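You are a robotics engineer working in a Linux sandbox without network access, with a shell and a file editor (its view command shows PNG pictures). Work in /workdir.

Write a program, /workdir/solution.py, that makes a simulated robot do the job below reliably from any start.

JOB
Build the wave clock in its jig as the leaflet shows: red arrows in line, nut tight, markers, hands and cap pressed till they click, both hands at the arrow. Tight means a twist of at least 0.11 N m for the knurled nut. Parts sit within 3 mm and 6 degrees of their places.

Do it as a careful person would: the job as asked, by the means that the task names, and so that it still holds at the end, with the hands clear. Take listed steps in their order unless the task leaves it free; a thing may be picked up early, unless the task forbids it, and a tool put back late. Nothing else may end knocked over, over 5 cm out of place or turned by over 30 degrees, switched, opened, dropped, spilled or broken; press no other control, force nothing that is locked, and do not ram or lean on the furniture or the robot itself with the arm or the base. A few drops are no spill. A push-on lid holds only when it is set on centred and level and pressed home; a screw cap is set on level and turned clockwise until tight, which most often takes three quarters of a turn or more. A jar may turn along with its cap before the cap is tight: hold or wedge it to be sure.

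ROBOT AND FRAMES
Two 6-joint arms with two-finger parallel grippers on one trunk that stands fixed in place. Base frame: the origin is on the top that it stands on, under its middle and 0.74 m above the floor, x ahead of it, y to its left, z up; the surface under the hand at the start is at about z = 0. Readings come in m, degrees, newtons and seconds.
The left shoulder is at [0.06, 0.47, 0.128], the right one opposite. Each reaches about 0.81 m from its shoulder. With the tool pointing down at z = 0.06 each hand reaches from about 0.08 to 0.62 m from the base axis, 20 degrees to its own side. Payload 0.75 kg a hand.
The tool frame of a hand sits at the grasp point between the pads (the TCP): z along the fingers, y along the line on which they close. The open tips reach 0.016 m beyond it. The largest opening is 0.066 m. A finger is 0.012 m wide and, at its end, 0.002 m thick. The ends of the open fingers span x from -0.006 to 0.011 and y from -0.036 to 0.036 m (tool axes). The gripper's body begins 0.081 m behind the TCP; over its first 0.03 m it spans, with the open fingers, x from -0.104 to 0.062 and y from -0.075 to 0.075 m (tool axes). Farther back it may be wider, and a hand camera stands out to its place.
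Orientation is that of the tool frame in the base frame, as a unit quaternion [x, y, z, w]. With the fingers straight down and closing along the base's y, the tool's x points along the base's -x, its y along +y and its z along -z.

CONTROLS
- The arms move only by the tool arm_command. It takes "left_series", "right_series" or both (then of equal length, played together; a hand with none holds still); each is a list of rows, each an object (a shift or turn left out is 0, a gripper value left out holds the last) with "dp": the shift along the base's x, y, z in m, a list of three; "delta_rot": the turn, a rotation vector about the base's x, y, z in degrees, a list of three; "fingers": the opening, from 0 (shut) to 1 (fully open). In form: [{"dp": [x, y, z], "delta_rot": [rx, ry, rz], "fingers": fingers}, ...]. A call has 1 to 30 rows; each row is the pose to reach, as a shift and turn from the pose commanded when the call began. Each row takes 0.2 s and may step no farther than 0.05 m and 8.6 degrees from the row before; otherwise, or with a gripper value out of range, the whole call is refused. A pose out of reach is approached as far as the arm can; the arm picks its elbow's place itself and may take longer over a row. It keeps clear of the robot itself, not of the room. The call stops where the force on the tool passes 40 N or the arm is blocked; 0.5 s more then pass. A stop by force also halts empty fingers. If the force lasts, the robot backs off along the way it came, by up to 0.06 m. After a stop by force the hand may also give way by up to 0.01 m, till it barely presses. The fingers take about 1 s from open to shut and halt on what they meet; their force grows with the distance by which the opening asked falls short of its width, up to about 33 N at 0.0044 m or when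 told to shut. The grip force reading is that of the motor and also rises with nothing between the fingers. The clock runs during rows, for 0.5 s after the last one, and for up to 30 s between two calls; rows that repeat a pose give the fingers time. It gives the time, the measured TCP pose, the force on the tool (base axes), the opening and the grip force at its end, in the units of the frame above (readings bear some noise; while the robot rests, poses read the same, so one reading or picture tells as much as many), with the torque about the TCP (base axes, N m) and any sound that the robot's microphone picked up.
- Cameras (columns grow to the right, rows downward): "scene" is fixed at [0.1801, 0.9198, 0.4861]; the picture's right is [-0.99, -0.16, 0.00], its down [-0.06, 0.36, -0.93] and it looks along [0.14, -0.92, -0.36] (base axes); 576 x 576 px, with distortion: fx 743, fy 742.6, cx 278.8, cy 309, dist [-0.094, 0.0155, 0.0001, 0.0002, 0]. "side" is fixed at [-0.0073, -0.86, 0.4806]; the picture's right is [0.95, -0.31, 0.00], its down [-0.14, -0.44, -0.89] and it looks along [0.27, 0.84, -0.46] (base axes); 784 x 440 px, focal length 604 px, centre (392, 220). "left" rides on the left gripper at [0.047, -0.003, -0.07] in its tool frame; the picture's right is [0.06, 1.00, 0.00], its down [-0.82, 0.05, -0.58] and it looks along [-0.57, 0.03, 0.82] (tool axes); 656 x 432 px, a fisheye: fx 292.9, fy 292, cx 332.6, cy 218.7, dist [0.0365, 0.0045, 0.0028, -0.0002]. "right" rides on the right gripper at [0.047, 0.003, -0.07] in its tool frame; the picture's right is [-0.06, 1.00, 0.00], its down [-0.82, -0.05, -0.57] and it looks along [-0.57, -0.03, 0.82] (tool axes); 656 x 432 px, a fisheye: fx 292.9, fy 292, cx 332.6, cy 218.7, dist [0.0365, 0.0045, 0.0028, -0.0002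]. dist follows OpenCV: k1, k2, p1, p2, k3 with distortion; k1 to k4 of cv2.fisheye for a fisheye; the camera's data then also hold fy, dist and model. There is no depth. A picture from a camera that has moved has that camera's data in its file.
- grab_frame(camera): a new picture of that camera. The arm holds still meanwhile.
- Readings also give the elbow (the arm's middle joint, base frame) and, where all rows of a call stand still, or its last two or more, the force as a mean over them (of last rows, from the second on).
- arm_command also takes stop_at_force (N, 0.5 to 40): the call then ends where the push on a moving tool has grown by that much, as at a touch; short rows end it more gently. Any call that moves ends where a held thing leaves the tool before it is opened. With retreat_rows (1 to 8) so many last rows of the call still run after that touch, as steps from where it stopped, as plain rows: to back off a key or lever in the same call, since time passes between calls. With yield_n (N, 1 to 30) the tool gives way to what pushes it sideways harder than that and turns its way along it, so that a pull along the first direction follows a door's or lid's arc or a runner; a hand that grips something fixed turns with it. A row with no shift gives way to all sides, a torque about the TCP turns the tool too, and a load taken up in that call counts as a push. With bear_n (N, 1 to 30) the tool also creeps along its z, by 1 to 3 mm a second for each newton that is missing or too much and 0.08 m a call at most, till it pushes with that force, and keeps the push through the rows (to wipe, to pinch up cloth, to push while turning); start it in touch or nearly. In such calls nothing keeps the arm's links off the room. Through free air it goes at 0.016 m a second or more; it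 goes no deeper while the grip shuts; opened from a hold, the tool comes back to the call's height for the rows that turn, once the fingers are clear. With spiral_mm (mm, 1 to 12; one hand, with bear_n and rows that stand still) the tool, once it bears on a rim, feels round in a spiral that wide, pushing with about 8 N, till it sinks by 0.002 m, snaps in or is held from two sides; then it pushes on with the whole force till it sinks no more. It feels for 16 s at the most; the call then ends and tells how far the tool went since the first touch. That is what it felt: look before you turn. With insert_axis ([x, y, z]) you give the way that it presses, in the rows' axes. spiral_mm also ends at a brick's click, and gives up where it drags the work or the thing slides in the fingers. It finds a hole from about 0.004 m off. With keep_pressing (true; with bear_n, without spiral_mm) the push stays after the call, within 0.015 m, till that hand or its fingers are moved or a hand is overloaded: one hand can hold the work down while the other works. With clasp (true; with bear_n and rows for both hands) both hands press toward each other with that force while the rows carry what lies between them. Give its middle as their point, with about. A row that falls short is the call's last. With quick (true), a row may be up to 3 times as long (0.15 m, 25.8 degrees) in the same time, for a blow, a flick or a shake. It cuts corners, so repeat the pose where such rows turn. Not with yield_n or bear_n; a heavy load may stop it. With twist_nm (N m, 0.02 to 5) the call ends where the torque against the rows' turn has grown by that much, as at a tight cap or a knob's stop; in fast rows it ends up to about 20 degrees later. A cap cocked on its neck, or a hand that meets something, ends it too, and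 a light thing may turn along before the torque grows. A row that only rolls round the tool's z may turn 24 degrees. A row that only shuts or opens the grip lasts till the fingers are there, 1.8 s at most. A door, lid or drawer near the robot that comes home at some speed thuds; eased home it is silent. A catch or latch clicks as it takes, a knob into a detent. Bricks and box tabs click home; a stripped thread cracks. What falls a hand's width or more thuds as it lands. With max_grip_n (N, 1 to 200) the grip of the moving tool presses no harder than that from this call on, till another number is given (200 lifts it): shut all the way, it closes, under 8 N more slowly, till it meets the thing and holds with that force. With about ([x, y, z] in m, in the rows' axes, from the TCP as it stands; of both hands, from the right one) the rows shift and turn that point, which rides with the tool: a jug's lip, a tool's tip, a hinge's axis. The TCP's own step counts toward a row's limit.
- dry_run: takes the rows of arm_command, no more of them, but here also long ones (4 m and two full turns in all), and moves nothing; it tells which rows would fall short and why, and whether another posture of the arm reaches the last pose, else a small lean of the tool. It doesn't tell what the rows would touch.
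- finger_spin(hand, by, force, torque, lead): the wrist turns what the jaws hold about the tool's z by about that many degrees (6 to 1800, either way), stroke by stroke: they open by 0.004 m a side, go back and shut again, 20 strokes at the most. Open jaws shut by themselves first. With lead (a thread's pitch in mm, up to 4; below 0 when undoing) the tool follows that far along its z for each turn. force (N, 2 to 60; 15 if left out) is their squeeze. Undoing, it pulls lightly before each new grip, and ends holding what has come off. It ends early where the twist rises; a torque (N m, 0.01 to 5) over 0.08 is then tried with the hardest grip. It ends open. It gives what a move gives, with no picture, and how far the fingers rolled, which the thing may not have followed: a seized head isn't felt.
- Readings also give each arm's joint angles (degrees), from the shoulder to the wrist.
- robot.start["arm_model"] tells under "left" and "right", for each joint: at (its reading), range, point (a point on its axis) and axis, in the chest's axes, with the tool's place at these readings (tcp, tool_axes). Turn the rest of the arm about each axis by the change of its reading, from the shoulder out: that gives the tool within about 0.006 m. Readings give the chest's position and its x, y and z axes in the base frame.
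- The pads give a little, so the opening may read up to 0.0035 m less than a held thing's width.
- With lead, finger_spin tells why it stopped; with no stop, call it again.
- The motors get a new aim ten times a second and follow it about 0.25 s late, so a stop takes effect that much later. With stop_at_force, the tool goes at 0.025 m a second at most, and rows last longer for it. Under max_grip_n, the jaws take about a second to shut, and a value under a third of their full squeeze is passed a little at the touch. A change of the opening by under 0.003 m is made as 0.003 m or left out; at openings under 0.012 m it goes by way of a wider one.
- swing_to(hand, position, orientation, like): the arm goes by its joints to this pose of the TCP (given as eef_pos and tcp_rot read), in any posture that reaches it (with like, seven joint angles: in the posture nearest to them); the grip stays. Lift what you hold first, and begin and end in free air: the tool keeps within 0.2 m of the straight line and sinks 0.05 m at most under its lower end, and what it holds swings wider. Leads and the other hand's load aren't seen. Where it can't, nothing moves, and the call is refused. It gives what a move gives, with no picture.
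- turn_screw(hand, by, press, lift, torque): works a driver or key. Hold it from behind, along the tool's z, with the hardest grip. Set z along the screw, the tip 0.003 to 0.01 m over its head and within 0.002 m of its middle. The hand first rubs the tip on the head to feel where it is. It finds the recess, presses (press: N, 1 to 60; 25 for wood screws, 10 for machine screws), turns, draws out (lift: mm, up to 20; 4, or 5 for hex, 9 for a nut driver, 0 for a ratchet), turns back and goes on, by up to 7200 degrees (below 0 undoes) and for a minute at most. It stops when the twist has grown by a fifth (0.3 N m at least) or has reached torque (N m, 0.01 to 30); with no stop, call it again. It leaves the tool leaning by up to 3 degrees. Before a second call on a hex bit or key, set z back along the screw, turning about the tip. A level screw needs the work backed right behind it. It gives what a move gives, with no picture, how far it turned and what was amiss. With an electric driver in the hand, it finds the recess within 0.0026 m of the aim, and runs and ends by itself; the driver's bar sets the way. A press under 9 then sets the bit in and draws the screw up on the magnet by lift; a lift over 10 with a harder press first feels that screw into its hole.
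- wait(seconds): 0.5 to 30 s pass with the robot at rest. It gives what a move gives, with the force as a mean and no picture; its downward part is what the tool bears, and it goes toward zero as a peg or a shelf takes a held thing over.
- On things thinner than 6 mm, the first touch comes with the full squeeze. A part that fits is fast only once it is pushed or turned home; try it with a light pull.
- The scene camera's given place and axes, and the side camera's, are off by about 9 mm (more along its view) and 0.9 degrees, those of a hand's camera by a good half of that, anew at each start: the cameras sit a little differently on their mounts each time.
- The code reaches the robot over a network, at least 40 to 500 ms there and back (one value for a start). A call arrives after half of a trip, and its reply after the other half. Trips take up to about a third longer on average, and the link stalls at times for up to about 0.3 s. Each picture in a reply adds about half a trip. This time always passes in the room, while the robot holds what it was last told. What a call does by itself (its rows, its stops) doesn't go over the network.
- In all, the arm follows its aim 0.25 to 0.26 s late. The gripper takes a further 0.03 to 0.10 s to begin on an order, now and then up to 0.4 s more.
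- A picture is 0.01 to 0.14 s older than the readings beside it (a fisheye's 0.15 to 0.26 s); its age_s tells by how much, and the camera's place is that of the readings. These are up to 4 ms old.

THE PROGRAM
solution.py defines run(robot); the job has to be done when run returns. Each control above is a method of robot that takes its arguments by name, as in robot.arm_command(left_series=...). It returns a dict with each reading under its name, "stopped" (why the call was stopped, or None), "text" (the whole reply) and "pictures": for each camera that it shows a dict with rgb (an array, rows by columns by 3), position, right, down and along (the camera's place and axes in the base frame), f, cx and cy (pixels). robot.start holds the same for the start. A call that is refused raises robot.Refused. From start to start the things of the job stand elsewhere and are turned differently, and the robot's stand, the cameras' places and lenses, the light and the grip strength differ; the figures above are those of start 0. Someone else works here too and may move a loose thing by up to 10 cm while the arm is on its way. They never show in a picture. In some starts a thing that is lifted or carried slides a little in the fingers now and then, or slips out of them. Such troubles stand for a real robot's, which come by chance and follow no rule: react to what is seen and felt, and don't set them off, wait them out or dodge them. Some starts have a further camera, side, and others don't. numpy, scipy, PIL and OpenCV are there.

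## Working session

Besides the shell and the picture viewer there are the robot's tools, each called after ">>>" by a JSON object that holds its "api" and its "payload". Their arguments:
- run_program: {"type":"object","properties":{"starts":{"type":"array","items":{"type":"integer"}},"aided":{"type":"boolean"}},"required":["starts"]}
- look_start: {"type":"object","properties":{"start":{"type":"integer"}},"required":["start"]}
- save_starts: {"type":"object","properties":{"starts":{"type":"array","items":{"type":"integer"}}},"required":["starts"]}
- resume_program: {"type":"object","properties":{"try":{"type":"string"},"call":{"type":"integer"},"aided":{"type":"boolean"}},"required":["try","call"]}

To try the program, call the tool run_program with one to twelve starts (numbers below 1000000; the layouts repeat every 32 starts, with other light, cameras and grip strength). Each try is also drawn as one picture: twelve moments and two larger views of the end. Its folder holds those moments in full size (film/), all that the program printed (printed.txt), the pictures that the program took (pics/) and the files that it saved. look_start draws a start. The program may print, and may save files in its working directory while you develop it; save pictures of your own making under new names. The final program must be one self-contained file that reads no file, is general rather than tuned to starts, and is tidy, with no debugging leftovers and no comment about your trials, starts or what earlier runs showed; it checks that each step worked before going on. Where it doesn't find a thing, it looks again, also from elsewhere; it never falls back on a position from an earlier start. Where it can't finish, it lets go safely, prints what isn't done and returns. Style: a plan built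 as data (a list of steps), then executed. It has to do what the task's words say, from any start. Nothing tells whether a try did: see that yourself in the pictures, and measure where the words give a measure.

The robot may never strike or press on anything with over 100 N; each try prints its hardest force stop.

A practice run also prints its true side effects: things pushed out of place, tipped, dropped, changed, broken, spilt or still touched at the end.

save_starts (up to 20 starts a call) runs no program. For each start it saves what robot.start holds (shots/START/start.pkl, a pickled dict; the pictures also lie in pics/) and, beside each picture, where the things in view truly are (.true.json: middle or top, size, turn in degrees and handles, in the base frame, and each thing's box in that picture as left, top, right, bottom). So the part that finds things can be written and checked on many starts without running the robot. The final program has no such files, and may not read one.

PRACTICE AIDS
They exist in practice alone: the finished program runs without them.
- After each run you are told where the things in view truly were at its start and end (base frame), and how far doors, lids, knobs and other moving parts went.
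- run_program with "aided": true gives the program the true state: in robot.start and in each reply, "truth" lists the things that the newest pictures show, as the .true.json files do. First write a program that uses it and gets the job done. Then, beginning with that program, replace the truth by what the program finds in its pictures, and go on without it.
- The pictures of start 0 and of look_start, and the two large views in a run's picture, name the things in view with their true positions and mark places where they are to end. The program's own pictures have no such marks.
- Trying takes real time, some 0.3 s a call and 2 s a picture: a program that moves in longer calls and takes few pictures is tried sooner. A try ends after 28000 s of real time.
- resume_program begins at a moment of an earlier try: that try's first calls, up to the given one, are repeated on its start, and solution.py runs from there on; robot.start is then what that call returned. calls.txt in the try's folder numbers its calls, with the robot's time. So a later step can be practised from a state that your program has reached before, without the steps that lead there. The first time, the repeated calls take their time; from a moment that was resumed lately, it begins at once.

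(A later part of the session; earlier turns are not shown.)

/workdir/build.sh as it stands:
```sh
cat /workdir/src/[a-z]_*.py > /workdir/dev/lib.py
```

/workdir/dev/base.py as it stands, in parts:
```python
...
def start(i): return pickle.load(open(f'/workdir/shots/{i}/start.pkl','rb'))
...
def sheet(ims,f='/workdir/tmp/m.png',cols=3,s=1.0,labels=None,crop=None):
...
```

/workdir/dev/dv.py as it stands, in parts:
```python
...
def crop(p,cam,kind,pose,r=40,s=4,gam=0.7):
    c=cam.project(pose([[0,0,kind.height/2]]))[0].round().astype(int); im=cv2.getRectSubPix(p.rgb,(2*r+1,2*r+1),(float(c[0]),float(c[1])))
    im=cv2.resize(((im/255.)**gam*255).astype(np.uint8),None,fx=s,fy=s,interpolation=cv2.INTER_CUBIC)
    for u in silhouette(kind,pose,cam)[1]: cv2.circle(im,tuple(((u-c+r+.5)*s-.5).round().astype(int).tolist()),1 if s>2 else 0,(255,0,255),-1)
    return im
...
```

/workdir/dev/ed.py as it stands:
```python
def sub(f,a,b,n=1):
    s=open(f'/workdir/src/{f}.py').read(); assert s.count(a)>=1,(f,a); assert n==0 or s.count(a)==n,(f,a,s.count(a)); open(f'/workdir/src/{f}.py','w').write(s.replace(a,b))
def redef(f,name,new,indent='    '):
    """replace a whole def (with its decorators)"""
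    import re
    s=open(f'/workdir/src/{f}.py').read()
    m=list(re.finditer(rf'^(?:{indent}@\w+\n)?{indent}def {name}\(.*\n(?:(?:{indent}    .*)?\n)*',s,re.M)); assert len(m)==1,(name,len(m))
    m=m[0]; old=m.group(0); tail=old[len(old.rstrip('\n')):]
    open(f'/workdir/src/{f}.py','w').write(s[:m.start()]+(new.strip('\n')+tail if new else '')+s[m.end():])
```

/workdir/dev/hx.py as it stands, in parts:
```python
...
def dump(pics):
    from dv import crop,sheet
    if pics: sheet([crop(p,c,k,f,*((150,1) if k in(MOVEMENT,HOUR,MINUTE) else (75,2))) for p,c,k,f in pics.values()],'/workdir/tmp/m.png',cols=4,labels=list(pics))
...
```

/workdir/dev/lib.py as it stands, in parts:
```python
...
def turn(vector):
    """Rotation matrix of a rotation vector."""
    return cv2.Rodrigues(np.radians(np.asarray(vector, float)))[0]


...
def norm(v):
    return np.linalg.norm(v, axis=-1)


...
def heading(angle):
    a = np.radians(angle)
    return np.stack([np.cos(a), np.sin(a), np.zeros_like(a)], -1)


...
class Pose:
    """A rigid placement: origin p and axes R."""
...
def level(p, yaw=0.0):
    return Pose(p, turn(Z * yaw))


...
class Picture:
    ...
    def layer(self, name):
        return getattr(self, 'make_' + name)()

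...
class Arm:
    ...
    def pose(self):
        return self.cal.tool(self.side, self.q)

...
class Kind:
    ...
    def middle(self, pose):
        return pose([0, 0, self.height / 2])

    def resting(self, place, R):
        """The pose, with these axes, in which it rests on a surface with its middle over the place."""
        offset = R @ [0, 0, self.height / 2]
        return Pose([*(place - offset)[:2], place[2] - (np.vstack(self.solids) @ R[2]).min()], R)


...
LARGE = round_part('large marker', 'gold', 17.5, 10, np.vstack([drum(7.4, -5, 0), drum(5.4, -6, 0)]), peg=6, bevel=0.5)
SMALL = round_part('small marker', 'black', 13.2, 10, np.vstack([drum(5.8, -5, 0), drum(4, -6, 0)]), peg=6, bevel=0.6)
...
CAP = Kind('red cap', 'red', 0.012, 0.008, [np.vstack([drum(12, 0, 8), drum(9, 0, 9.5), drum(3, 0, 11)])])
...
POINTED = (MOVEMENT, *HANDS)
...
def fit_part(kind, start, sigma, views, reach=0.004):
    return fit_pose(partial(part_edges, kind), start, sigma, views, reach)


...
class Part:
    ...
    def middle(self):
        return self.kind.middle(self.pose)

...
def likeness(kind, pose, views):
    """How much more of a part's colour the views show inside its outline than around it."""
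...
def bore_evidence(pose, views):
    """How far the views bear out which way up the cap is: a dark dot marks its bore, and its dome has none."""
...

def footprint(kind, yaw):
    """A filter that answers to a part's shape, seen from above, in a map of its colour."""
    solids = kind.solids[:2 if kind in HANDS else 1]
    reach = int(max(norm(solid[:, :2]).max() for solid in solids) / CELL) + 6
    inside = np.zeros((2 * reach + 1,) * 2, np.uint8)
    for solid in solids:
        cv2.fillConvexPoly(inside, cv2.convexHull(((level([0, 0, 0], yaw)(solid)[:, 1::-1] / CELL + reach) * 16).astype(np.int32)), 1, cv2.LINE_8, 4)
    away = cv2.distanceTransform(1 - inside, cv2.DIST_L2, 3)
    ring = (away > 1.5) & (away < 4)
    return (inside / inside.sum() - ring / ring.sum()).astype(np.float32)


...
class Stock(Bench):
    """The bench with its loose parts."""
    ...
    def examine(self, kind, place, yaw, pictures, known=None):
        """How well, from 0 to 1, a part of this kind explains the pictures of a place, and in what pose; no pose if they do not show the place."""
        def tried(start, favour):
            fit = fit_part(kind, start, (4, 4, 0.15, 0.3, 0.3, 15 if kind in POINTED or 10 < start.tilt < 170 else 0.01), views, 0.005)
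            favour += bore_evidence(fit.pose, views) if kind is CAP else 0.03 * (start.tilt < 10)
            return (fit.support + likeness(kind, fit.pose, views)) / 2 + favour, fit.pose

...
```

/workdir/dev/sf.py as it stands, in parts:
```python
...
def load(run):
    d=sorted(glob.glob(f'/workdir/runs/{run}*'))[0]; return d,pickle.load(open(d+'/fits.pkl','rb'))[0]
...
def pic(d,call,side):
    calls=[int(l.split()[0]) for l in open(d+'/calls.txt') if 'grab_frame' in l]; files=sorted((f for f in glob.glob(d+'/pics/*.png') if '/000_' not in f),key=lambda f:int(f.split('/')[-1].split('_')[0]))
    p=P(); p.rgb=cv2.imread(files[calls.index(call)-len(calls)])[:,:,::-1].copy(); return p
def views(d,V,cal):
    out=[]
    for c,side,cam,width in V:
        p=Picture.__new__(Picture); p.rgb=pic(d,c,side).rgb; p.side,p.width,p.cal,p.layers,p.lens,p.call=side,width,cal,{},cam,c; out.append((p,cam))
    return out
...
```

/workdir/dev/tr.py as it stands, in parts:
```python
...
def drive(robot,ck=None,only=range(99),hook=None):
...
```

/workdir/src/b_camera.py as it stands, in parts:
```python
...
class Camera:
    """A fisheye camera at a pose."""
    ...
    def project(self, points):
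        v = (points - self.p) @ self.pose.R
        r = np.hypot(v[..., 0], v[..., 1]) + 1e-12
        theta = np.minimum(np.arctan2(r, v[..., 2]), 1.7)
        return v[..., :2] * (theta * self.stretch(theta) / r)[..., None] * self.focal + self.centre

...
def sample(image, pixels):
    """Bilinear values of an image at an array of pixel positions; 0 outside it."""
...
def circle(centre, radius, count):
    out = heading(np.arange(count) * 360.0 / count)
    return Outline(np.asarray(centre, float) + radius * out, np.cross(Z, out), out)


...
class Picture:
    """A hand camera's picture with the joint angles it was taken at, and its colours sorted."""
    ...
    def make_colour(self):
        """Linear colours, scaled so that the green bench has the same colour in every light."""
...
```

```bash
cd /workdir/dev; cat dv.py | head -40; rm -f ../tmp/m.png; cat > /tmp/t1.py <<'E'
import sys; sys.path.insert(0,'/workdir/dev')
from sf import *
d,F=load('053_start274'); cal=pickle.load(open(d+'/fits.pkl','rb'))[1]
ims=[];lab=[]
for call in (520,525):
  n,w,what,f,V=[x for x in F if x[0]==call and x[1]=='examine' and x[2].name=='large marker'][0]
  vs=views(d,V,cal)
  for R in (np.eye(3),turn(X*180)):
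    s=LARGE.resting(f.pose.p*[1,1,0],R)
    g=fit_part(LARGE,s,(4,4,.15,.3,.3,.01),vs,.005)
    print(call,round(g.pose.tilt),g.pose.p.round(4),round(g.support,2),round(likeness(LARGE,g.pose,vs),2))
    for p,c in vs: ims.append(crop(p,c,LARGE,g.pose,39,4)); lab.append(f'{p.call} t{g.pose.tilt:.0f}')
sheet(ims,cols=4,labels=lab)
E
python3 /tmp/t1.py
```

```text
from lib import *
import lib, pickle, json, time
from base import sheet, start
np.set_printoptions(precision=3,suppress=True,linewidth=190)
def truth(st): return json.load(open(f'/workdir/shots/{st}/pics/000_scene.true.json'))['things']
def draw_shape(p,cam,shape,pose,s=1):
    im=cv2.resize(p.rgb,None,fx=s,fy=s,interpolation=cv2.INTER_CUBIC)
    for o,_ in shown_sets(shape,pose,p,cam):
        for u in cam.project(pose(o.points)): cv2.circle(im,tuple(((u+.5)*s-.5).round().astype(int).tolist()),0,(255,0,0))
    e=shape_edges(shape,pose,p,cam,2)
    for u in e.pixels: cv2.circle(im,tuple(((u+.5)*s-.5).round().astype(int).tolist()),0,(0,255,255))
    return im
def report(cal):
    for n,b in cal.blocks.items():
        if n in cal.homes: l=cal.landmark(n); print(n,(l.p*1000).round(1),round(l.yaw,2),cal.agreement(n,cal.pictures))
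        else: print(n,cal.x[b].round(2))
def crop(p,cam,kind,pose,r=40,s=4,gam=0.7):
    c=cam.project(pose([[0,0,kind.height/2]]))[0].round().astype(int); im=cv2.getRectSubPix(p.rgb,(2*r+1,2*r+1),(float(c[0]),float(c[1])))
    im=cv2.resize(((im/255.)**gam*255).astype(np.uint8),None,fx=s,fy=s,interpolation=cv2.INTER_CUBIC)
    for u in silhouette(kind,pose,cam)[1]: cv2.circle(im,tuple(((u-c+r+.5)*s-.5).round().astype(int).tolist()),1 if s>2 else 0,(255,0,255),-1)
    return im
def load_bench(run):
    n,b=pickle.load(open(f'/workdir/runs/{run}/ck_cal.pkl','rb')); b.parts=[]
    if not hasattr(b,'places'):
        b.places={'table':Pose(),'leaflet':b.leaflet,**{n:b.cal.landmark(n) for n in b.cal.homes}}; b.shots=b.__dict__.pop('survey')
        for a in b.arms.values(): a.load=None
    st=int(run.split('start')[1])%32; T=truth(st)
    from hx import to_mine
    return b,T,to_mine(b.cal,T)

import copyreg
def kind_by(name): return next(v for v in vars(lib).values() if isinstance(v,Kind) and v.name==name)
copyreg.pickle(Kind,lambda k:(kind_by,(k.name,)))
520 0 [0.132 0.009 0.006] 0.64 0.61
520 180 [0.132 0.009 0.01 ] 0.8 0.63
525 0 [0.132 0.008 0.006] 0.58 0.58
525 180 [0.132 0.009 0.01 ] 0.6 0.59
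```

View /workdir/tmp/m.png

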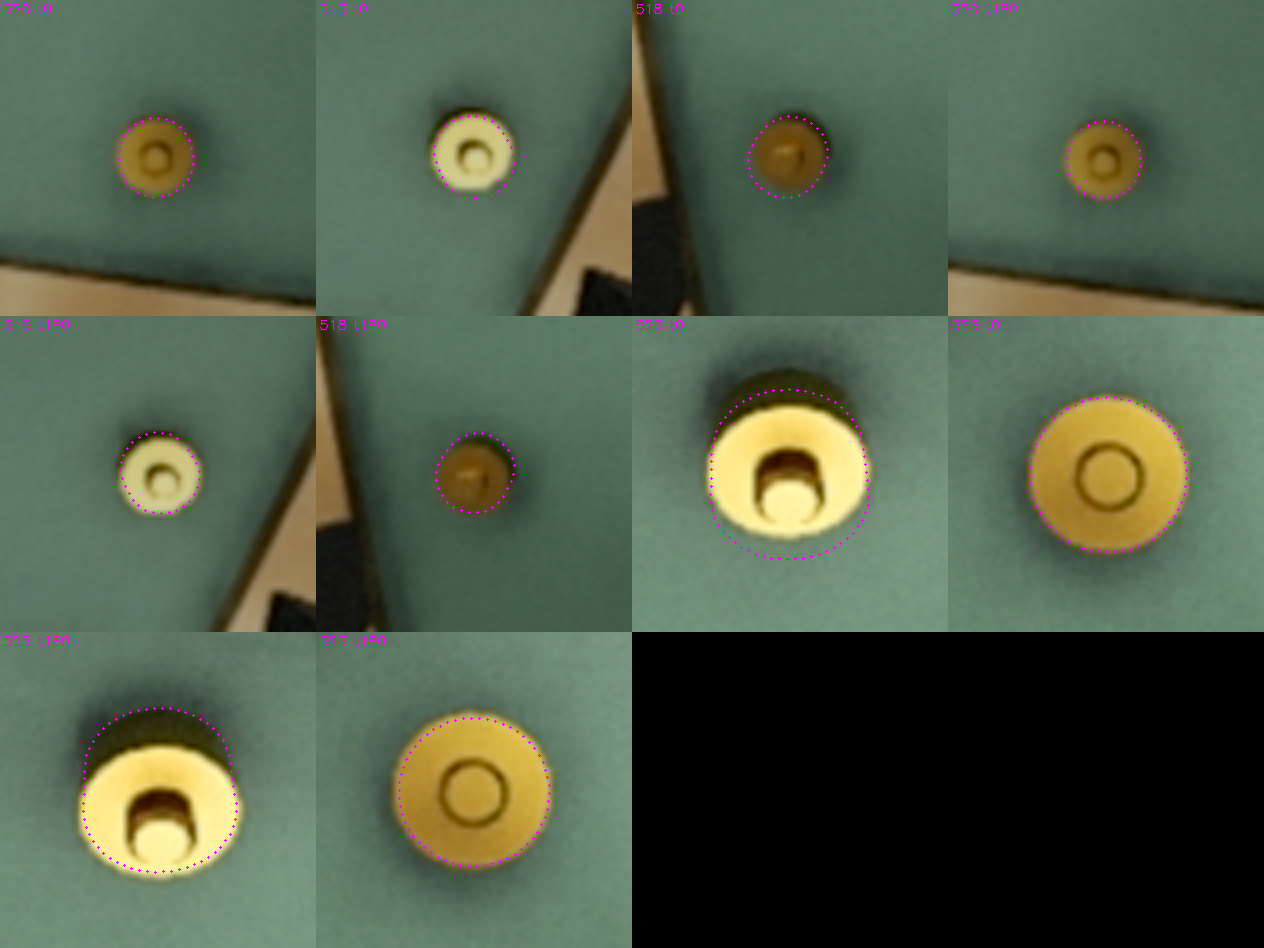

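```bash
cd /workdir; grep -l "" runs/*/fits.pkl 2>/dev/null | wc -l; ls -d runs/*/pics | wc -l; grep -H "examine \(small\|large\).*tilt1[78][0-9]" runs/*/log.txt | cut -c1-140 | awk -F: '{c[$1]++; if (c[$1]<=2) print}' | head -40; df -h /workdir | tail -1
```

```text
96
153
runs/030_start6/log.txt:#430   examine large marker 0.95 [171.1, -302.3, 10.0] yaw-0.0 tilt180.0 d [0.9, 0.9, 5.0]
runs/030_start6/log.txt:#520   examine large marker 0.16 [115.2, -80.5, 10.0] yaw-0.0 tilt180.0 d [1.8, 0.2, 0.5]
runs/033_start19/log.txt:#133   examine small marker 0.67 [321.6, -66.8, 9.9] yaw-0.0 tilt180.0 d [-0.3, -0.4, -0.1]
runs/033_start19/log.txt:#439   examine small marker 0.77 [276.3, -251.6, 9.9] yaw0.0 tilt180.0 d [0.1, 0.7, 0.0]
runs/033_start28/log.txt:#618   examine small marker 0.62 [130.0, -20.5, 10.1] yaw-0.0 tilt180.0 d [1.4, 1.4, 4.1]
runs/035_start10/log.txt:#458   examine small marker 0.09 [438.1, -65.0, 10.0] yaw-0.0 tilt180.0 d [1.0, -0.5, 4.3]
runs/037_start55/log.txt:#402   examine large marker 0.82 [264.1, -90.1, 10.1] yaw-0.0 tilt180.0 d [-0.1, 0.3, 0.1]
runs/039_start62/log.txt:#161   examine large marker 0.58 [130.5, -70.0, 10.0] yaw-0.0 tilt180.0 d [-0.9, -2.3, 4.3]
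runs/040_start51/log.txt:#135   examine small marker 0.71 [322.8, -65.2, 10.1] yaw0.0 tilt180.0 d [-0.1, -0.0, 0.0]
runs/040_start51/log.txt:#549   examine small marker 0.71 [323.0, -65.3, 10.2] yaw0.0 tilt180.0 d [0.2, -0.1, 0.0]
runs/040_start60/log.txt:#568   examine small marker 0.39 [101.2, -82.4, 10.0] yaw0.0 tilt180.0 d [1.2, 2.6, 3.1]
runs/040_start60/log.txt:#589   examine small marker 0.53 [121.1, -79.9, 10.0] yaw0.0 tilt180.0 d [2.6, -1.3, 3.1]
runs/042_start33/log.txt:#547   examine small marker 0.55 [116.2, -73.4, 10.0] yaw0.0 tilt180.0 d [2.5, 6.5, 3.1]
runs/042_start43/log.txt:#174   examine small marker 0.78 [213.4, -18.6, 10.0] yaw-0.0 tilt180.0 d [-4.1, 1.0, 4.2]
runs/042_start67/log.txt:#508   examine large marker 0.56 [77.3, -175.9, 10.0] yaw-0.0 tilt180.0 d [-0.5, 0.1, 4.0]
runs/045_start147/log.txt:#138   examine small marker 0.74 [323.0, -65.4, 10.0] yaw-0.0 tilt180.0 d [-0.2, -0.1, 0.0]
runs/045_start147/log.txt:#475   examine small marker 0.80 [277.9, -250.7, 10.1] yaw-0.0 tilt180.0 d [0.3, 0.5, 0.0]
runs/053_start211/log.txt:#139   examine small marker 0.67 [322.6, -65.1, 10.0] yaw0.0 tilt180.0 d [-0.4, 0.0, -0.1]
runs/053_start211/log.txt:#464   examine small marker 0.69 [277.8, -250.5, 9.9] yaw-0.0 tilt180.0 d [0.1, 0.5, -0.1]
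/dev/vda        252G   13G   69G  16% /
```

```bash
cd /workdir/dev; cat > /tmp/t2.py <<'E'
import sys; sys.path.insert(0,'/workdir/dev')
from sf import *
import traceback
out=[]
for d in sorted(glob.glob('/workdir/runs/0[345]*')):
    run=d.split('/')[-1]
    if not os.path.exists(d+'/fits.pkl') or not os.path.exists(d+'/pics') or int(run[:3])<33: continue
    try: F,cal=pickle.load(open(d+'/fits.pkl','rb'))
    except Exception as e: print(run,'x',str(e)[:50]); continue
    try:
        calls=[int(l.split()[0]) for l in open(d+'/calls.txt') if 'grab_frame' in l]; files=sorted((f for f in glob.glob(d+'/pics/*.png') if '/000_' not in f),key=lambda f:int(f.split('/')[-1].split('_')[0]))
        n0=len(out)
        for n,w,what,f,V in F:
            if w!='examine' or getattr(what,'name','') not in('large marker','small marker') or 10<f.pose.tilt<170 or f.support<0.5: continue
            if not V or max(norm(c.p-f.pose.p) for _,_,c,_ in V)>0.2: continue
            if f.pose.tilt<10 and f.pose.p[2]>0.009 and np.random.rand()<0.8: continue
            vs=[]
            for c,side,cam,width in V:
                rgb=cv2.imread(files[calls.index(c)-len(calls)])[:,:,::-1]
                p=Picture.__new__(Picture); p.rgb=rgb.copy(); p.side,p.width,p.cal=side,width,cal
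                L=p.make_colour().mean(2)
                u=cam.project(f.pose([[0,0,0.005]]))[0].round().astype(int); o=u-45
                pad=lambda a:cv2.copyMakeBorder(a,50,50,50,50,cv2.BORDER_REPLICATE)[o[1]+50:o[1]+141,o[0]+50:o[0]+141].copy()
                vs.append((pad(p.rgb),pad(L),Camera(cam.pose,cam.focal,cam.centre-o,cam.dist)))
            out.append((run,n,what.name,f.pose,f.support,vs))
    except Exception as e: print(run,'y',str(e)[:60])
pickle.dump(out,open('/workdir/tmp/faces.pkl','wb')); print(len(out))
E
time python3 /tmp/t2.py
```

```text
643
real	0m27.332s
user	0m22.727s
sys	0m1.572s
```

```bash
cd /workdir/dev; rm -f ../tmp/m.png; cat > /tmp/t3.py <<'E'
import sys; sys.path.insert(0,'/workdir/dev')
from sf import *
D=pickle.load(open('/workdir/tmp/faces.pkl','rb'))
ims=[];lab=[]
for run,n,name,pose,s,vs in D:
    if pose.tilt>170:
        for rgb,L,c in vs:
            im=((rgb[15:76,15:76]/255.)**0.55*255).astype(np.uint8); ims.append(cv2.resize(im,None,fx=2.4,fy=2.4,interpolation=cv2.INTER_CUBIC)); lab.append(f'{run[:3]}_{run[9:]} {n}')
print(len(ims)); sheet(ims[:64],cols=8,labels=lab[:64])
E
python3 /tmp/t3.py
```

```text
41
```

View /workdir/tmp/m.png

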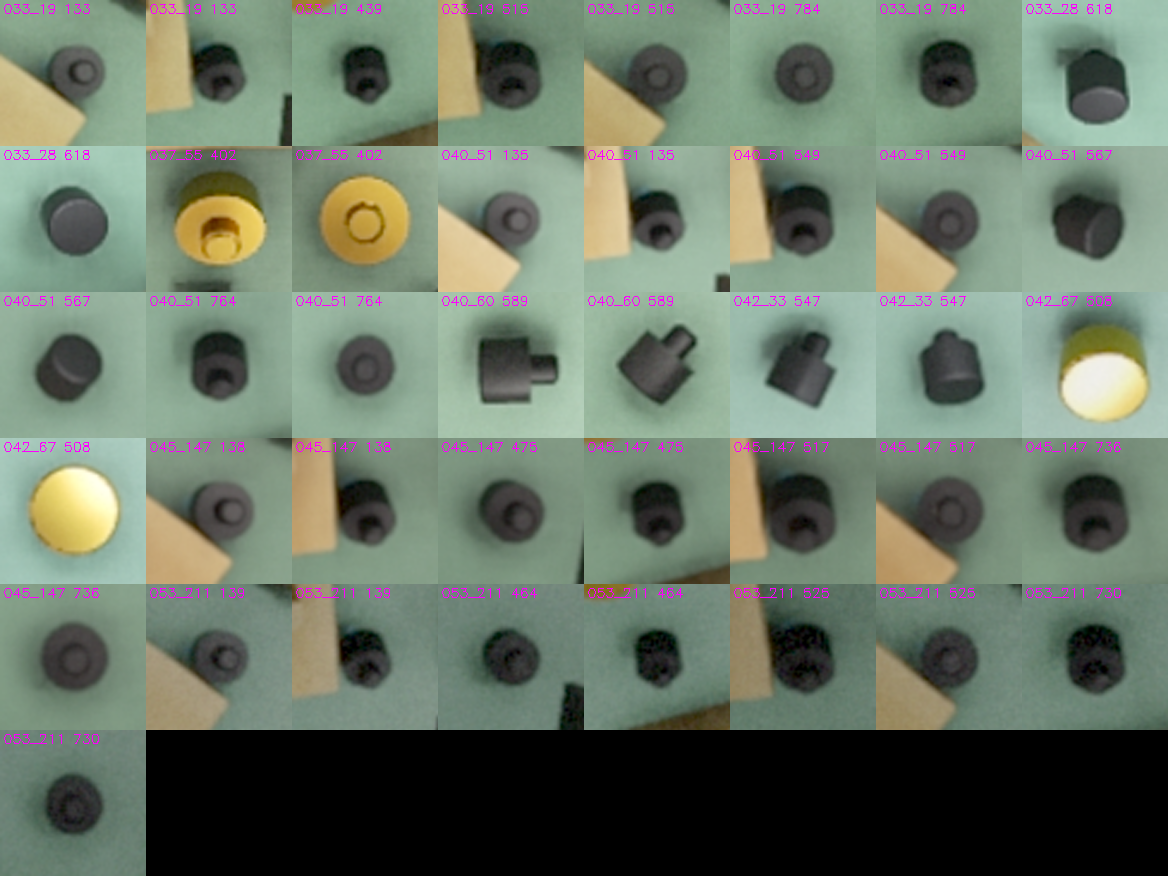

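```bash
cd /workdir/dev; cat > /tmp/t4.py <<'E'
import sys; sys.path.insert(0,'/workdir/dev')
from sf import *
D=pickle.load(open('/workdir/tmp/faces.pkl','rb'))
disc=np.array([[x,y,0] for x in np.linspace(-1,1,13) for y in np.linspace(-1,1,13) if x*x+y*y<=1.01])
def rough(kind,pose,L,c,top,rad,sm,fl):
    pts=pose(disc*kind.width/2*rad+Z*top)
    v=np.log(sample(cv2.GaussianBlur(L,(0,0),sm),c.project(pts))+fl)
    x,y,_=disc.T; A=np.c_[x*0+1,x,y]
    return (v-A@np.linalg.lstsq(A,v,rcond=None)[0]).std()
bad={('033_start28',618),('040_start51',567),('040_start60',589),('042_start33',547)}
for rad,sm,fl in((0.65,1.0,0.003),(0.6,1.0,0.01),(0.7,0.8,0.01)):
  for nm,kind in(('large marker',LARGE),('small marker',SMALL)):
    up=[];inv=[]
    for run,n,name,pose,s,vs in D:
        if name!=nm or (run,n) in bad: continue
        isinv=pose.tilt>170
        top=0 if isinv else kind.height
        if (run,n)==('042_start67',508): isinv=False; pose=level(pose.p*[1,1,0]+Z*.006); top=kind.height
        if run=='053_start274' and n>=525 and nm.startswith('l'): isinv=True
        r=[rough(kind,pose,L,c,top,rad,sm,fl) for _,L,c in vs]
        (inv if isinv else up).append((round(float(np.mean(r)),3),run,n,len(vs)))
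    u=np.array([a[0] for a in up])
    print(rad,sm,fl,nm,len(up),'upright pct',np.percentile(u,[5,50,90,97,100]),sorted(up)[-4:]); print('   inv',sorted(a[0] for a in inv))
E
python3 /tmp/t4.py
```

```text
0.65 1.0 0.003 large marker 229 upright pct [0.031 0.047 0.06  0.068 0.099] [(0.069, '041_start53', 371, 2), (0.075, '045_start138', 419, 2), (0.088, '037_start56', 402, 2), (0.099, '045_start152', 412, 2)]
   inv [0.285, 0.479, 0.562]
0.65 1.0 0.003 small marker 392 upright pct [0.031 0.051 0.077 0.102 0.208] [(0.16, '037_start34', 782, 2), (0.175, '035_start10', 515, 2), (0.181, '040_start60', 531, 2), (0.208, '033_start28', 627, 2)]
   inv [0.169, 0.17, 0.176, 0.182, 0.183, 0.191, 0.194, 0.208, 0.209, 0.211, 0.217, 0.319, 0.327, 0.347, 0.388]
0.6 1.0 0.01 large marker 229 upright pct [0.026 0.039 0.049 0.055 0.082] [(0.06, '041_start53', 371, 2), (0.062, '045_start138', 419, 2), (0.075, '037_start56', 402, 2), (0.082, '045_start152', 412, 2)]
   inv [0.262, 0.405, 0.478]
0.6 1.0 0.01 small marker 392 upright pct [0.015 0.029 0.042 0.052 0.13 ] [(0.074, '037_start34', 782, 2), (0.077, '035_start10', 515, 2), (0.098, '040_start60', 531, 2), (0.13, '033_start28', 627, 2)]
   inv [0.062, 0.072, 0.075, 0.078, 0.086, 0.086, 0.086, 0.089, 0.092, 0.098, 0.102, 0.163, 0.171, 0.176, 0.203]
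0.7 0.8 0.01 large marker 229 upright pct [0.035 0.051 0.066 0.077 0.1  ] [(0.083, '042_start67', 508, 2), (0.086, '045_start138', 419, 2), (0.098, '037_start56', 402, 2), (0.1, '045_start152', 412, 2)]
   inv [0.265, 0.444, 0.606]
0.7 0.8 0.01 small marker 392 upright pct [0.022 0.044 0.065 0.086 0.19 ] [(0.119, '035_start10', 515, 2), (0.131, '037_start34', 782, 2), (0.162, '040_start60', 531, 2), (0.19, '033_start28', 627, 2)]
   inv [0.079, 0.079, 0.082, 0.088, 0.089, 0.094, 0.097, 0.107, 0.108, 0.108, 0.109, 0.193, 0.21, 0.212, 0.242]
```

```bash
cd /workdir/dev; rm -f ../tmp/m.png; cat >> /tmp/t4.py <<'E'
L=[]
for run,n,name,pose,s,vs in D:
    if name=='small marker' and pose.tilt<10: L.append((np.mean([rough(SMALL,pose,l,c,.01,.65,1,.003) for _,l,c in vs]),run,n,pose,s,vs))
L.sort(key=lambda a:-a[0]); ims=[];lab=[]
for r,run,n,pose,s,vs in L[:16]:
    print(round(r,3),run,n,pose.p.round(3),round(s,2),[round(float(rough(SMALL,pose,l,c,.01,.65,1,.003)),2) for _,l,c in vs])
    for rgb,l,c in vs:
        im=cv2.resize(((rgb[15:76,15:76]/255.)**0.55*255).astype(np.uint8),None,fx=2.4,fy=2.4,interpolation=cv2.INTER_CUBIC)
        for u in c.project(pose(heading(np.arange(0,360,20.))*.0066*.65+Z*.01)): cv2.circle(im,tuple(((u-15+.5)*2.4).round().astype(int).tolist()),0,(255,0,255))
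        ims.append(im); lab.append(f'{run[:3]}_{run[9:]} {n} {r:.2f}')
sheet(ims,cols=8,labels=lab)
E
python3 /tmp/t4.py | tail -16
```

```text
0.208 033_start28 627 [ 0.128 -0.021  0.006] 0.6 [0.03, 0.39]
0.181 040_start60 531 [ 0.129 -0.022  0.006] 0.62 [0.03, 0.33]
0.175 035_start10 515 [ 0.261 -0.223  0.012] 0.9 [0.07, 0.28]
0.16 037_start34 782 [0.115 0.076 0.006] 0.69 [0.29, 0.03]
0.143 042_start32 102 [0.274 0.033 0.012] 0.74 [0.18, 0.21, 0.04]
0.123 033_start6 98 [ 0.295 -0.21   0.012] 0.89 [0.05, 0.15, 0.17]
0.117 033_start28 486 [ 0.129 -0.022  0.006] 0.76 [0.04, 0.19]
0.113 045_start152 604 [ 0.255 -0.23   0.012] 0.87 [0.19, 0.04]
0.113 053_start178 706 [ 0.209 -0.254  0.006] 0.68 [0.04, 0.19]
0.111 041_start38 100 [ 0.336 -0.21   0.012] 0.87 [0.07, 0.04, 0.22]
0.111 053_start276 546 [ 0.308 -0.262  0.012] 0.91 [0.03, 0.2]
0.111 035_start8 99 [ 0.335 -0.212  0.012] 0.9 [0.09, 0.2, 0.05]
0.099 045_start147 103 [ 0.278 -0.157  0.012] 0.86 [0.04, 0.05, 0.2]
0.099 042_start57 592 [ 0.327 -0.212  0.012] 0.9 [0.15, 0.05]
0.099 053_start241 570 [ 0.328 -0.212  0.012] 0.93 [0.05, 0.15]
0.096 045_start151 642 [ 0.33  -0.213  0.012] 0.91 [0.17, 0.03]
```

View /workdir/tmp/m.png

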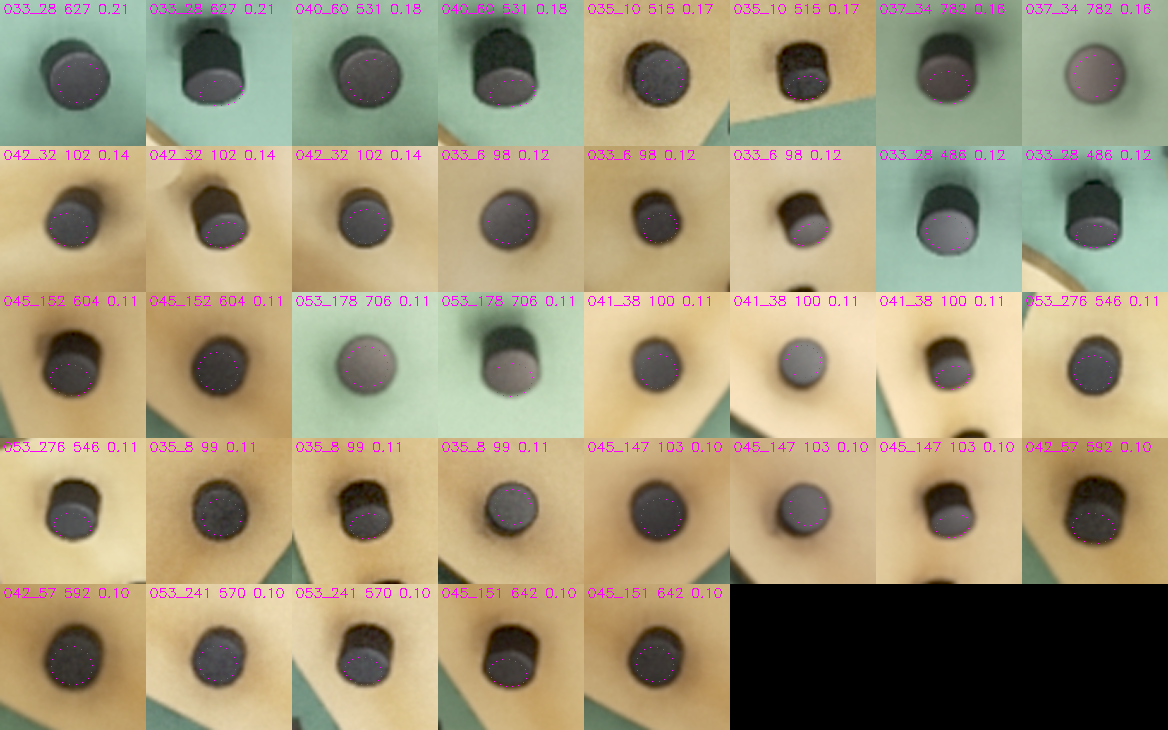

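```bash
cd /workdir/dev; cat > /tmp/t5.py <<'E'
import sys; sys.path.insert(0,'/workdir/dev')
from sf import *
D=pickle.load(open('/workdir/tmp/faces.pkl','rb'))
disc=np.array([[x,y,0] for x in np.linspace(-1,1,13) for y in np.linspace(-1,1,13) if x*x+y*y<=1.01])
def stats(kind,pose,L,c,top,rad):
    v=np.log(sample(cv2.GaussianBlur(L,(0,0),1.0),c.project(pose(disc*kind.width/2*rad+Z*top)))+.003)
    x,y,_=disc.T; A=np.c_[x*0+1,x,y]; r=v-A@np.linalg.lstsq(A,v,rcond=None)[0]
    return dict(std=r.std(),mad=np.median(np.abs(r)),iqr=np.subtract(*np.percentile(r,[75,25])),low=np.median(r)-np.percentile(r,10),rawlow=np.median(v)-np.percentile(v,10))
bad={('033_start28',618),('040_start51',567),('040_start60',589),('042_start33',547)}
for rad in(0.5,0.6):
  for nm,kind in(('large marker',LARGE),('small marker',SMALL)):
    up=[];inv=[]
    for run,n,name,pose,s,vs in D:
        if name!=nm or (run,n) in bad: continue
        isinv=pose.tilt>170
        top=0 if isinv else kind.height
        if (run,n)==('042_start67',508): isinv=False; pose=level(pose.p*[1,1,0]+Z*.006); top=kind.height
        if run=='053_start274' and n>=525 and nm.startswith('l'): isinv=True
        (inv if isinv else up).append([stats(kind,pose,L,c,top,rad) for _,L,c in vs])
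    for k in('std','mad','low','rawlow'):
      for cn,comb in(('mean',np.mean),('gm',lambda a:np.exp(np.mean(np.log(a))))):
        u=np.array([comb([s[k] for s in S]) for S in up]); i=np.sort([comb([s[k] for s in S]) for S in inv])
        print(rad,nm[:5],k,cn,'up',np.percentile(u,[50,97,99,100]),'inv',i[:4],'ratio %.2f'%(i[0]/u.max()))
E
python3 /tmp/t5.py
```

```text
0.5 large std mean up [0.03  0.042 0.047 0.073] inv [0.29  0.415 0.426] ratio 3.98
0.5 large std gm up [0.028 0.039 0.044 0.068] inv [0.264 0.409 0.415] ratio 3.90
0.5 large mad mean up [0.022 0.031 0.036 0.053] inv [0.181 0.282 0.335] ratio 3.44
0.5 large mad gm up [0.021 0.03  0.034 0.048] inv [0.16  0.281 0.335] ratio 3.34
0.5 large low mean up [0.043 0.066 0.071 0.129] inv [0.403 0.512 0.582] ratio 3.12
0.5 large low gm up [0.04  0.063 0.066 0.119] inv [0.383 0.497 0.577] ratio 3.21
0.5 large rawlow mean up [0.341 0.594 0.635 0.67 ] inv [0.723 1.032 1.063] ratio 1.08
0.5 large rawlow gm up [0.278 0.587 0.629 0.667] inv [0.666 0.94  0.951] ratio 1.00
0.5 small std mean up [0.031 0.054 0.07  0.105] inv [0.134 0.139 0.159 0.167] ratio 1.27
0.5 small std gm up [0.03  0.053 0.066 0.075] inv [0.134 0.139 0.158 0.159] ratio 1.79
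0.5 small mad mean up [0.022 0.038 0.046 0.071] inv [0.101 0.106 0.128 0.131] ratio 1.42
0.5 small mad gm up [0.021 0.037 0.046 0.054] inv [0.101 0.105 0.128 0.128] ratio 1.86
0.5 small low mean up [0.04  0.073 0.085 0.099] inv [0.125 0.132 0.14  0.142] ratio 1.26
0.5 small low gm up [0.038 0.072 0.08  0.099] inv [0.125 0.128 0.131 0.133] ratio 1.27
0.5 small rawlow mean up [0.221 0.335 0.357 0.383] inv [0.126 0.184 0.199 0.23 ] ratio 0.33
0.5 small rawlow gm up [0.211 0.335 0.353 0.381] inv [0.126 0.147 0.164 0.18 ] ratio 0.33
0.6 large std mean up [0.041 0.058 0.063 0.091] inv [0.291 0.473 0.509] ratio 3.21
0.6 large std gm up [0.039 0.055 0.061 0.084] inv [0.27  0.447 0.466] ratio 3.23
0.6 large mad mean up [0.03  0.043 0.047 0.067] inv [0.189 0.317 0.37 ] ratio 2.82
0.6 large mad gm up [0.028 0.04  0.044 0.059] inv [0.172 0.309 0.355] ratio 2.90
0.6 large low mean up [0.06  0.086 0.102 0.162] inv [0.383 0.757 0.83 ] ratio 2.37
0.6 large low gm up [0.055 0.083 0.101 0.145] inv [0.364 0.713 0.785] ratio 2.50
0.6 large rawlow mean up [0.414 0.699 0.76  0.792] inv [0.648 1.083 1.221] ratio 0.82
0.6 large rawlow gm up [0.349 0.691 0.755 0.789] inv [0.642 0.969 1.027] ratio 0.81
0.6 small std mean up [0.042 0.075 0.093 0.175] inv [0.164 0.167 0.17  0.18 ] ratio 0.94
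0.6 small std gm up [0.039 0.067 0.08  0.117] inv [0.164 0.166 0.17  0.175] ratio 1.40
0.6 small mad mean up [0.028 0.046 0.06  0.124] inv [0.126 0.127 0.13  0.132] ratio 1.02
0.6 small mad gm up [0.026 0.044 0.055 0.069] inv [0.122 0.127 0.129 0.132] ratio 1.76
0.6 small low mean up [0.051 0.084 0.098 0.185] inv [0.153 0.153 0.159 0.162] ratio 0.82
0.6 small low gm up [0.048 0.081 0.094 0.114] inv [0.148 0.151 0.153 0.154] ratio 1.30
0.6 small rawlow mean up [0.253 0.392 0.411 0.438] inv [0.192 0.197 0.235 0.264] ratio 0.44
0.6 small rawlow gm up [0.243 0.392 0.411 0.438] inv [0.18  0.197 0.209 0.227] ratio 0.41
```

```bash
cd /workdir; cp -r src tmp/src_ctx15a; python3 - <<'E'
import sys; sys.path.insert(0,'dev')
from ed import *
sub('i_stock',"def footprint(kind, yaw):",'''def peg_evidence(kind, pose, views):
    """How far close views speak against which way up a marker stands: its peg shows as a dark ring, and its top is smooth."""
    disc = np.array([[x, y, 0] for x, y in itertools.product(np.linspace(-1, 1, 13), repeat=2) if np.hypot(x, y) < 1.01])
    upright, roughness = pose.tilt < 90, []
    for picture, camera in views:
        if norm(camera.p - pose.p) < 0.2:
            light = np.log(sample(picture.layer('smooth'), camera.project(pose(disc * kind.width / 4 + Z * kind.height * upright))).mean(1) + 0.003)
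            roughness.append(np.log(10 * np.std(light - (disc + Z) @ np.linalg.lstsq(disc + Z, light, rcond=None)[0]) + 0.01))
    return -float(np.clip((0.7 if upright else -0.7) * np.mean(roughness or 0), 0, 0.25))


def footprint(kind, yaw):''',1)
sub('i_stock','''            fit = fit_part(kind, start, (4, 4, 0.15, 0.3, 0.3, 15 if kind in POINTED or 10 < start.tilt < 170 else 0.01), views, 0.005)
            favour += bore_evidence(fit.pose, views) if kind is CAP else 0.03 * (start.tilt < 10)
''','''            on_end = not 10 < start.tilt < 170
            fit = fit_part(kind, start, (4, 4, 0.15, 0.3, 0.3, 0.01 if on_end and kind not in POINTED else 15), views, 0.005)
            favour += bore_evidence(fit.pose, views) if kind is CAP else 0.03 * (start.tilt < 10)
            favour += peg_evidence(kind, fit.pose, views) if kind.peg and on_end else 0
''',1)
E
sh build.sh; cd dev; cat > /tmp/t6.py <<'E'
import sys; sys.path.insert(0,'/workdir/dev')
from sf import *
import lib
runs=sys.argv[1:]
for d in sorted(sum((glob.glob('/workdir/runs/'+r+'*') for r in runs),[])):
    run=d.split('/')[-1]
    try: F,cal=pickle.load(open(d+'/fits.pkl','rb'))
    except Exception: continue
    if not os.path.exists(d+'/pics'): continue
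    for n,w,what,f,V in F:
        if w!='examine' or getattr(what,'name','') not in('large marker','small marker') or f.support<0.45 or not V: continue
        if min(norm(c.p-f.pose.p) for _,_,c,_ in V)>0.2: continue
        kind=LARGE if what.name[0]=='l' else SMALL
        mid=kind.middle(f.pose)
        if mid[2]>0.0135: continue
        try: vs=views(d,V,cal)
        except Exception: continue
        class S:
            places={'rack':Pose([9,9,0])}
            def floor(s,p,m=0): return 0.0
            def best_views(s,P,p): return vs
        pe=lib.peg_evidence
        new=Stock.examine(S(),kind,mid,f.pose.yaw,[],f.pose)
        lib.peg_evidence=lambda *a:0
        old=Stock.examine(S(),kind,mid,f.pose.yaw,[],f.pose)
        lib.peg_evidence=pe
        ch=abs(new[1].tilt-old[1].tilt)>8 or abs(new[0]-old[0])>0.03
        print('CH' if ch else 'same',run,n,what.name[:5],mid.round(3),'old %.2f t%.0f new %.2f t%.0f'%(old[0],old[1].tilt,new[0],new[1].tilt),flush=True)
E
(python3 /tmp/t6.py 033 035 037 039 040 041 > /tmp/o1.txt &  python3 /tmp/t6.py 042 045 053 > /tmp/o2.txt; wait); cat /tmp/o1.txt /tmp/o2.txt | grep -c same; grep -h CH /tmp/o1.txt /tmp/o2.txt
```

```text
594
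CH 033_start28 618 small [ 0.13  -0.02   0.005] old 0.62 t180 new 0.59 t0
CH 042_start67 508 large [ 0.077 -0.176  0.005] old 0.57 t180 new 0.56 t44
CH 053_start274 525 large [0.132 0.008 0.011] old 0.61 t0 new 0.59 t180
```

```bash
cd /workdir/dev; rm -f ../tmp/m.png; cat > /tmp/t1.py <<'E'
import sys; sys.path.insert(0,'/workdir/dev')
from sf import *
d,F=load('042_start67'); cal=pickle.load(open(d+'/fits.pkl','rb'))[1]
ims=[];lab=[]
for call in (508,):
  n,w,what,f,V=[x for x in F if x[0]==call and x[1]=='examine' and x[2].name=='large marker'][0]
  vs=views(d,V,cal)
  for R in (np.eye(3),turn(X*180)):
    s=LARGE.resting(f.pose.p*[1,1,0],R)
    g=fit_part(LARGE,s,(4,4,.15,.3,.3,.01),vs,.005)
    print(call,round(g.pose.tilt),g.pose.p.round(4),round(g.support,2),round(likeness(LARGE,g.pose,vs),2),peg_evidence(LARGE,g.pose,vs))
    for p,c in vs: ims.append(crop(p,c,LARGE,g.pose,39,3)); lab.append(f'{p.call} t{g.pose.tilt:.0f}')
sheet(ims,cols=4,labels=lab)
E
python3 /tmp/t1.py;  awk -F'#' '{split($2,a," "); if (a[1]>=500 && a[1]<=560) print}' ../runs/042_start67/log.txt | cut -c1-170 | grep -v "plan_move.*\(NONE\|BALL\)" | head -30
```

```text
508 0 [ 0.077 -0.177  0.006] 0.38 0.66 -0.0
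508 180 [ 0.077 -0.176  0.01 ] 0.59 0.54 -0.25
#500     push3 [-0.5, 0.9, 1.1] [-0.3 -0.1  0. ] F [-0.5  3.  -2.5] w 0.0165
#500   let_go [254.0, 54.5, 56.1] yaw-61.2 tilt0.3 miss [-0.5, 0.9, 1.1]
#503 DONE 15 clock 1187.2
#503 STEP 16 marker clicked in at 9
#508   examine large marker 0.56 [77.3, -175.9, 10.0] yaw-0.0 tilt180.0 d [-0.5, 0.1, 4.0]
#508   plan_move large marker [77.3, -175.9, 10.0] yaw-0.0 tilt180.0 right gripyaw  lean 35/55 depth 1.5 to table [119.8, -73.7, 9.0] yaw-165.0 tilt90.0 q [ 84.  27. 103.
#510   fit take large marker d [-0.5, -1.4, -0.0] [-0. -0. -0.] sup 0.95/73 -> [76.8, -177.3, 10.0] yaw-0.0 tilt180.0
#515   take w 0.0164 cpu0.1
#518   fit measure_load large marker d [-1.9, 0.2, -7.3] [ 0.   1.4 -0. ] sup 0.96/51 -> [-1.9, 0.2, -7.3]
#520   let_go [119.6, -73.8, 9.2] yaw87.2 tilt90.1 miss [-0.2, -0.1, 0.1]
#528   examine large marker 0.67 [107.5, -78.3, 8.7] yaw-159.5 tilt90.1 d [-12.4, -4.6, -0.3]
#528   plan_move large marker [107.5, -78.3, 8.7] yaw-159.5 tilt90.1 right gripyaw  lean 55/35 depth 6.0 to table [115.0, -75.0, 6.3] yaw75.0 tilt0.0 q [  65.   43.   83.
#530   fit take large marker d [0.1, 0.3, 0.0] [ 0.  -0.  -0.6] sup 0.77/75 -> [107.6, -78.0, 8.7] yaw-160.2 tilt90.1
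#533   take w 0.0167 cpu0.2
#536   fit measure_load large marker d [-1.0, -0.4, -4.4] [ 0.   0.2 -0. ] sup 1.00/53 -> [-1.0, -0.4, -4.4]
#538   let_go [114.6, -74.9, 6.5] yaw74.9 tilt0.1 miss [-0.4, 0.1, 0.2]
#545   examine large marker 0.77 [114.8, -74.7, 5.9] yaw0.0 tilt0.1 d [-0.2, 0.3, -0.4]
#545   plan_move large marker [114.8, -74.7, 5.9] yaw0.0 tilt0.1 left gripyaw  lean 5/5 depth 3.5 to dial [352.7, 147.8, 55.0] yaw-46.2 tilt0.0 q [83. 42. 65.  2. 69. -5.
#548   fit take large marker d [-0.1, 1.7, -0.0] [-0.  0. -0.] sup 0.92/78 -> [114.7, -72.9, 5.9] yaw0.0 tilt0.1
#555   take w 0.0165 cpu0.2
#557   fit measure_load large marker d [-0.2, -0.0, 0.8] [ 0.  -0.4  0. ] sup 1.00/54 -> [-0.2, -0.0, 0.8]
#557   fit refit dial_shape d [-0.5, -0.3, 0.5] [-0.  -0.  -0.3] sup 0.79/64 -> [350.1, 51.3, 55.5] yaw-1.5 tilt0.0
```

View /workdir/tmp/m.png

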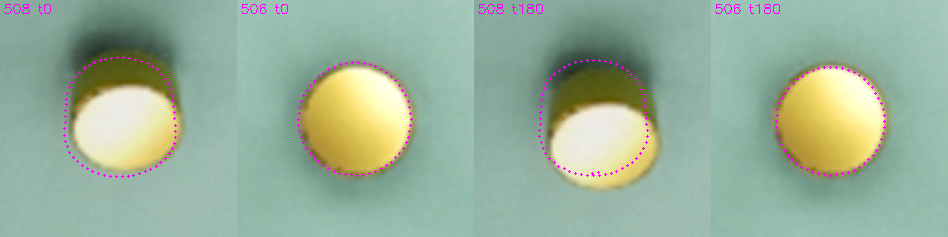

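```bash
cd /workdir; cat dev/driver.py; cat > solution.py <<'E'
import sys; sys.path.insert(0,'/workdir/dev')
import tr
def run(robot):
    tr.drive(robot,'/workdir/runs/053_start274/ck_15.pkl',only=range(16,17))
E
sed -n 484,488p runs/053_start274/calls.txt; grep -n "^56[0-4] " runs/053_start274/calls.txt
```

```text
import sys
sys.path.insert(0, '/workdir/dev')
import tr
def run(robot):
    tr.drive(robot)
484 1179.4 s arm_command
485 1180.6 s arm_command
486 1182.8 s arm_command
487 1186.9 s arm_command
488 1190.8 s arm_command
560:560 1343.9 s arm_command
561:561 1345.0 s arm_command
562:562 1346.4 s arm_command
563:563 1347.8 s arm_command
564:564 1350.2 s arm_command
```

>>> {"api": "resume_program", "payload": {"try": "053_start274", "call": 486}}

```text
start 274: the program ran to its end; ended at 1329 s after 64 calls; force stops 0; side effects: none; picture: runs/054_start274/film.png
truly, at the start (base frame, m): clock movement middle [0.032, -0.208, 0.027], turned -91.0 degrees; poured clock dial middle [0.331, 0.401, 0.043], turned -107.0 degrees; rubber washer middle [0.354, -0.112, 0.018], turned -89.0 degrees; brass washer middle [0.356, -0.171, 0.017], turned -89.0 degrees; knurled nut middle [0.357, -0.231, 0.019], turned -89.0 degrees; large hour marker middle [0.101, -0.018, 0.008], turned 41.0 degrees; large hour marker middle [0.114, -0.085, 0.014], turned -88.0 degrees; large hour marker middle [0.116, -0.125, 0.014], turned -88.0 degrees; large hour marker middle [0.261, -0.22, 0.008], turned -38.0 degrees; small hour marker middle [0.152, -0.043, 0.014], turned -88.0 degrees; small hour marker middle [0.154, -0.083, 0.014], turned -88.0 degrees; small hour marker middle [0.156, -0.123, 0.014], turned -88.0 degrees; small hour marker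 middle [0.195, -0.308, 0.008], turned 147.0 degrees; small hour marker middle [0.246, -0.089, 0.008], turned 107.0 degrees; small hour marker middle [0.194, -0.082, 0.014], turned -88.0 degrees; small hour marker middle [0.196, -0.122, 0.014], turned -88.0 degrees
truly, at the end (base frame, m): clock movement middle [0.311, 0.1, 0.057], turned -91.0 degrees; poured clock dial middle [0.3, 0.101, 0.052], turned -91.0 degrees; rubber washer middle [0.299, 0.1, 0.048], turned -39.0 degrees; brass washer middle [0.3, 0.1, 0.056], turned -41.0 degrees; knurled nut middle [0.3, 0.1, 0.059], turned -26.0 degrees; large hour marker middle [0.396, 0.099, 0.057], turned -1.0 degrees; large hour marker middle [0.298, 0.005, 0.057], turned -100.0 degrees; large hour marker middle [0.204, 0.103, 0.057], turned -57.0 degrees; large hour marker middle [0.302, 0.197, 0.057], turned 21.0 degrees; small hour marker middle [0.152, -0.045, 0.014], turned -87.0 degrees; small hour marker middle [0.154, -0.084, 0.014], turned -87.0 degrees; small hour marker middle [0.156, -0.124, 0.014], turned -87.0 degrees; small hour marker middle [0.195, -0.308, 0.008], turned 147.0 degrees; small hour marker middle [0.246, -0.089, 0.008], turned 107.0 degrees; small hour marker middle [0.194, -0.082, 0.014], turned -87.0 degrees; small hour marker middle [0.196, -0.122, 0.014], turned -87.0 degrees
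all done, call 546
```

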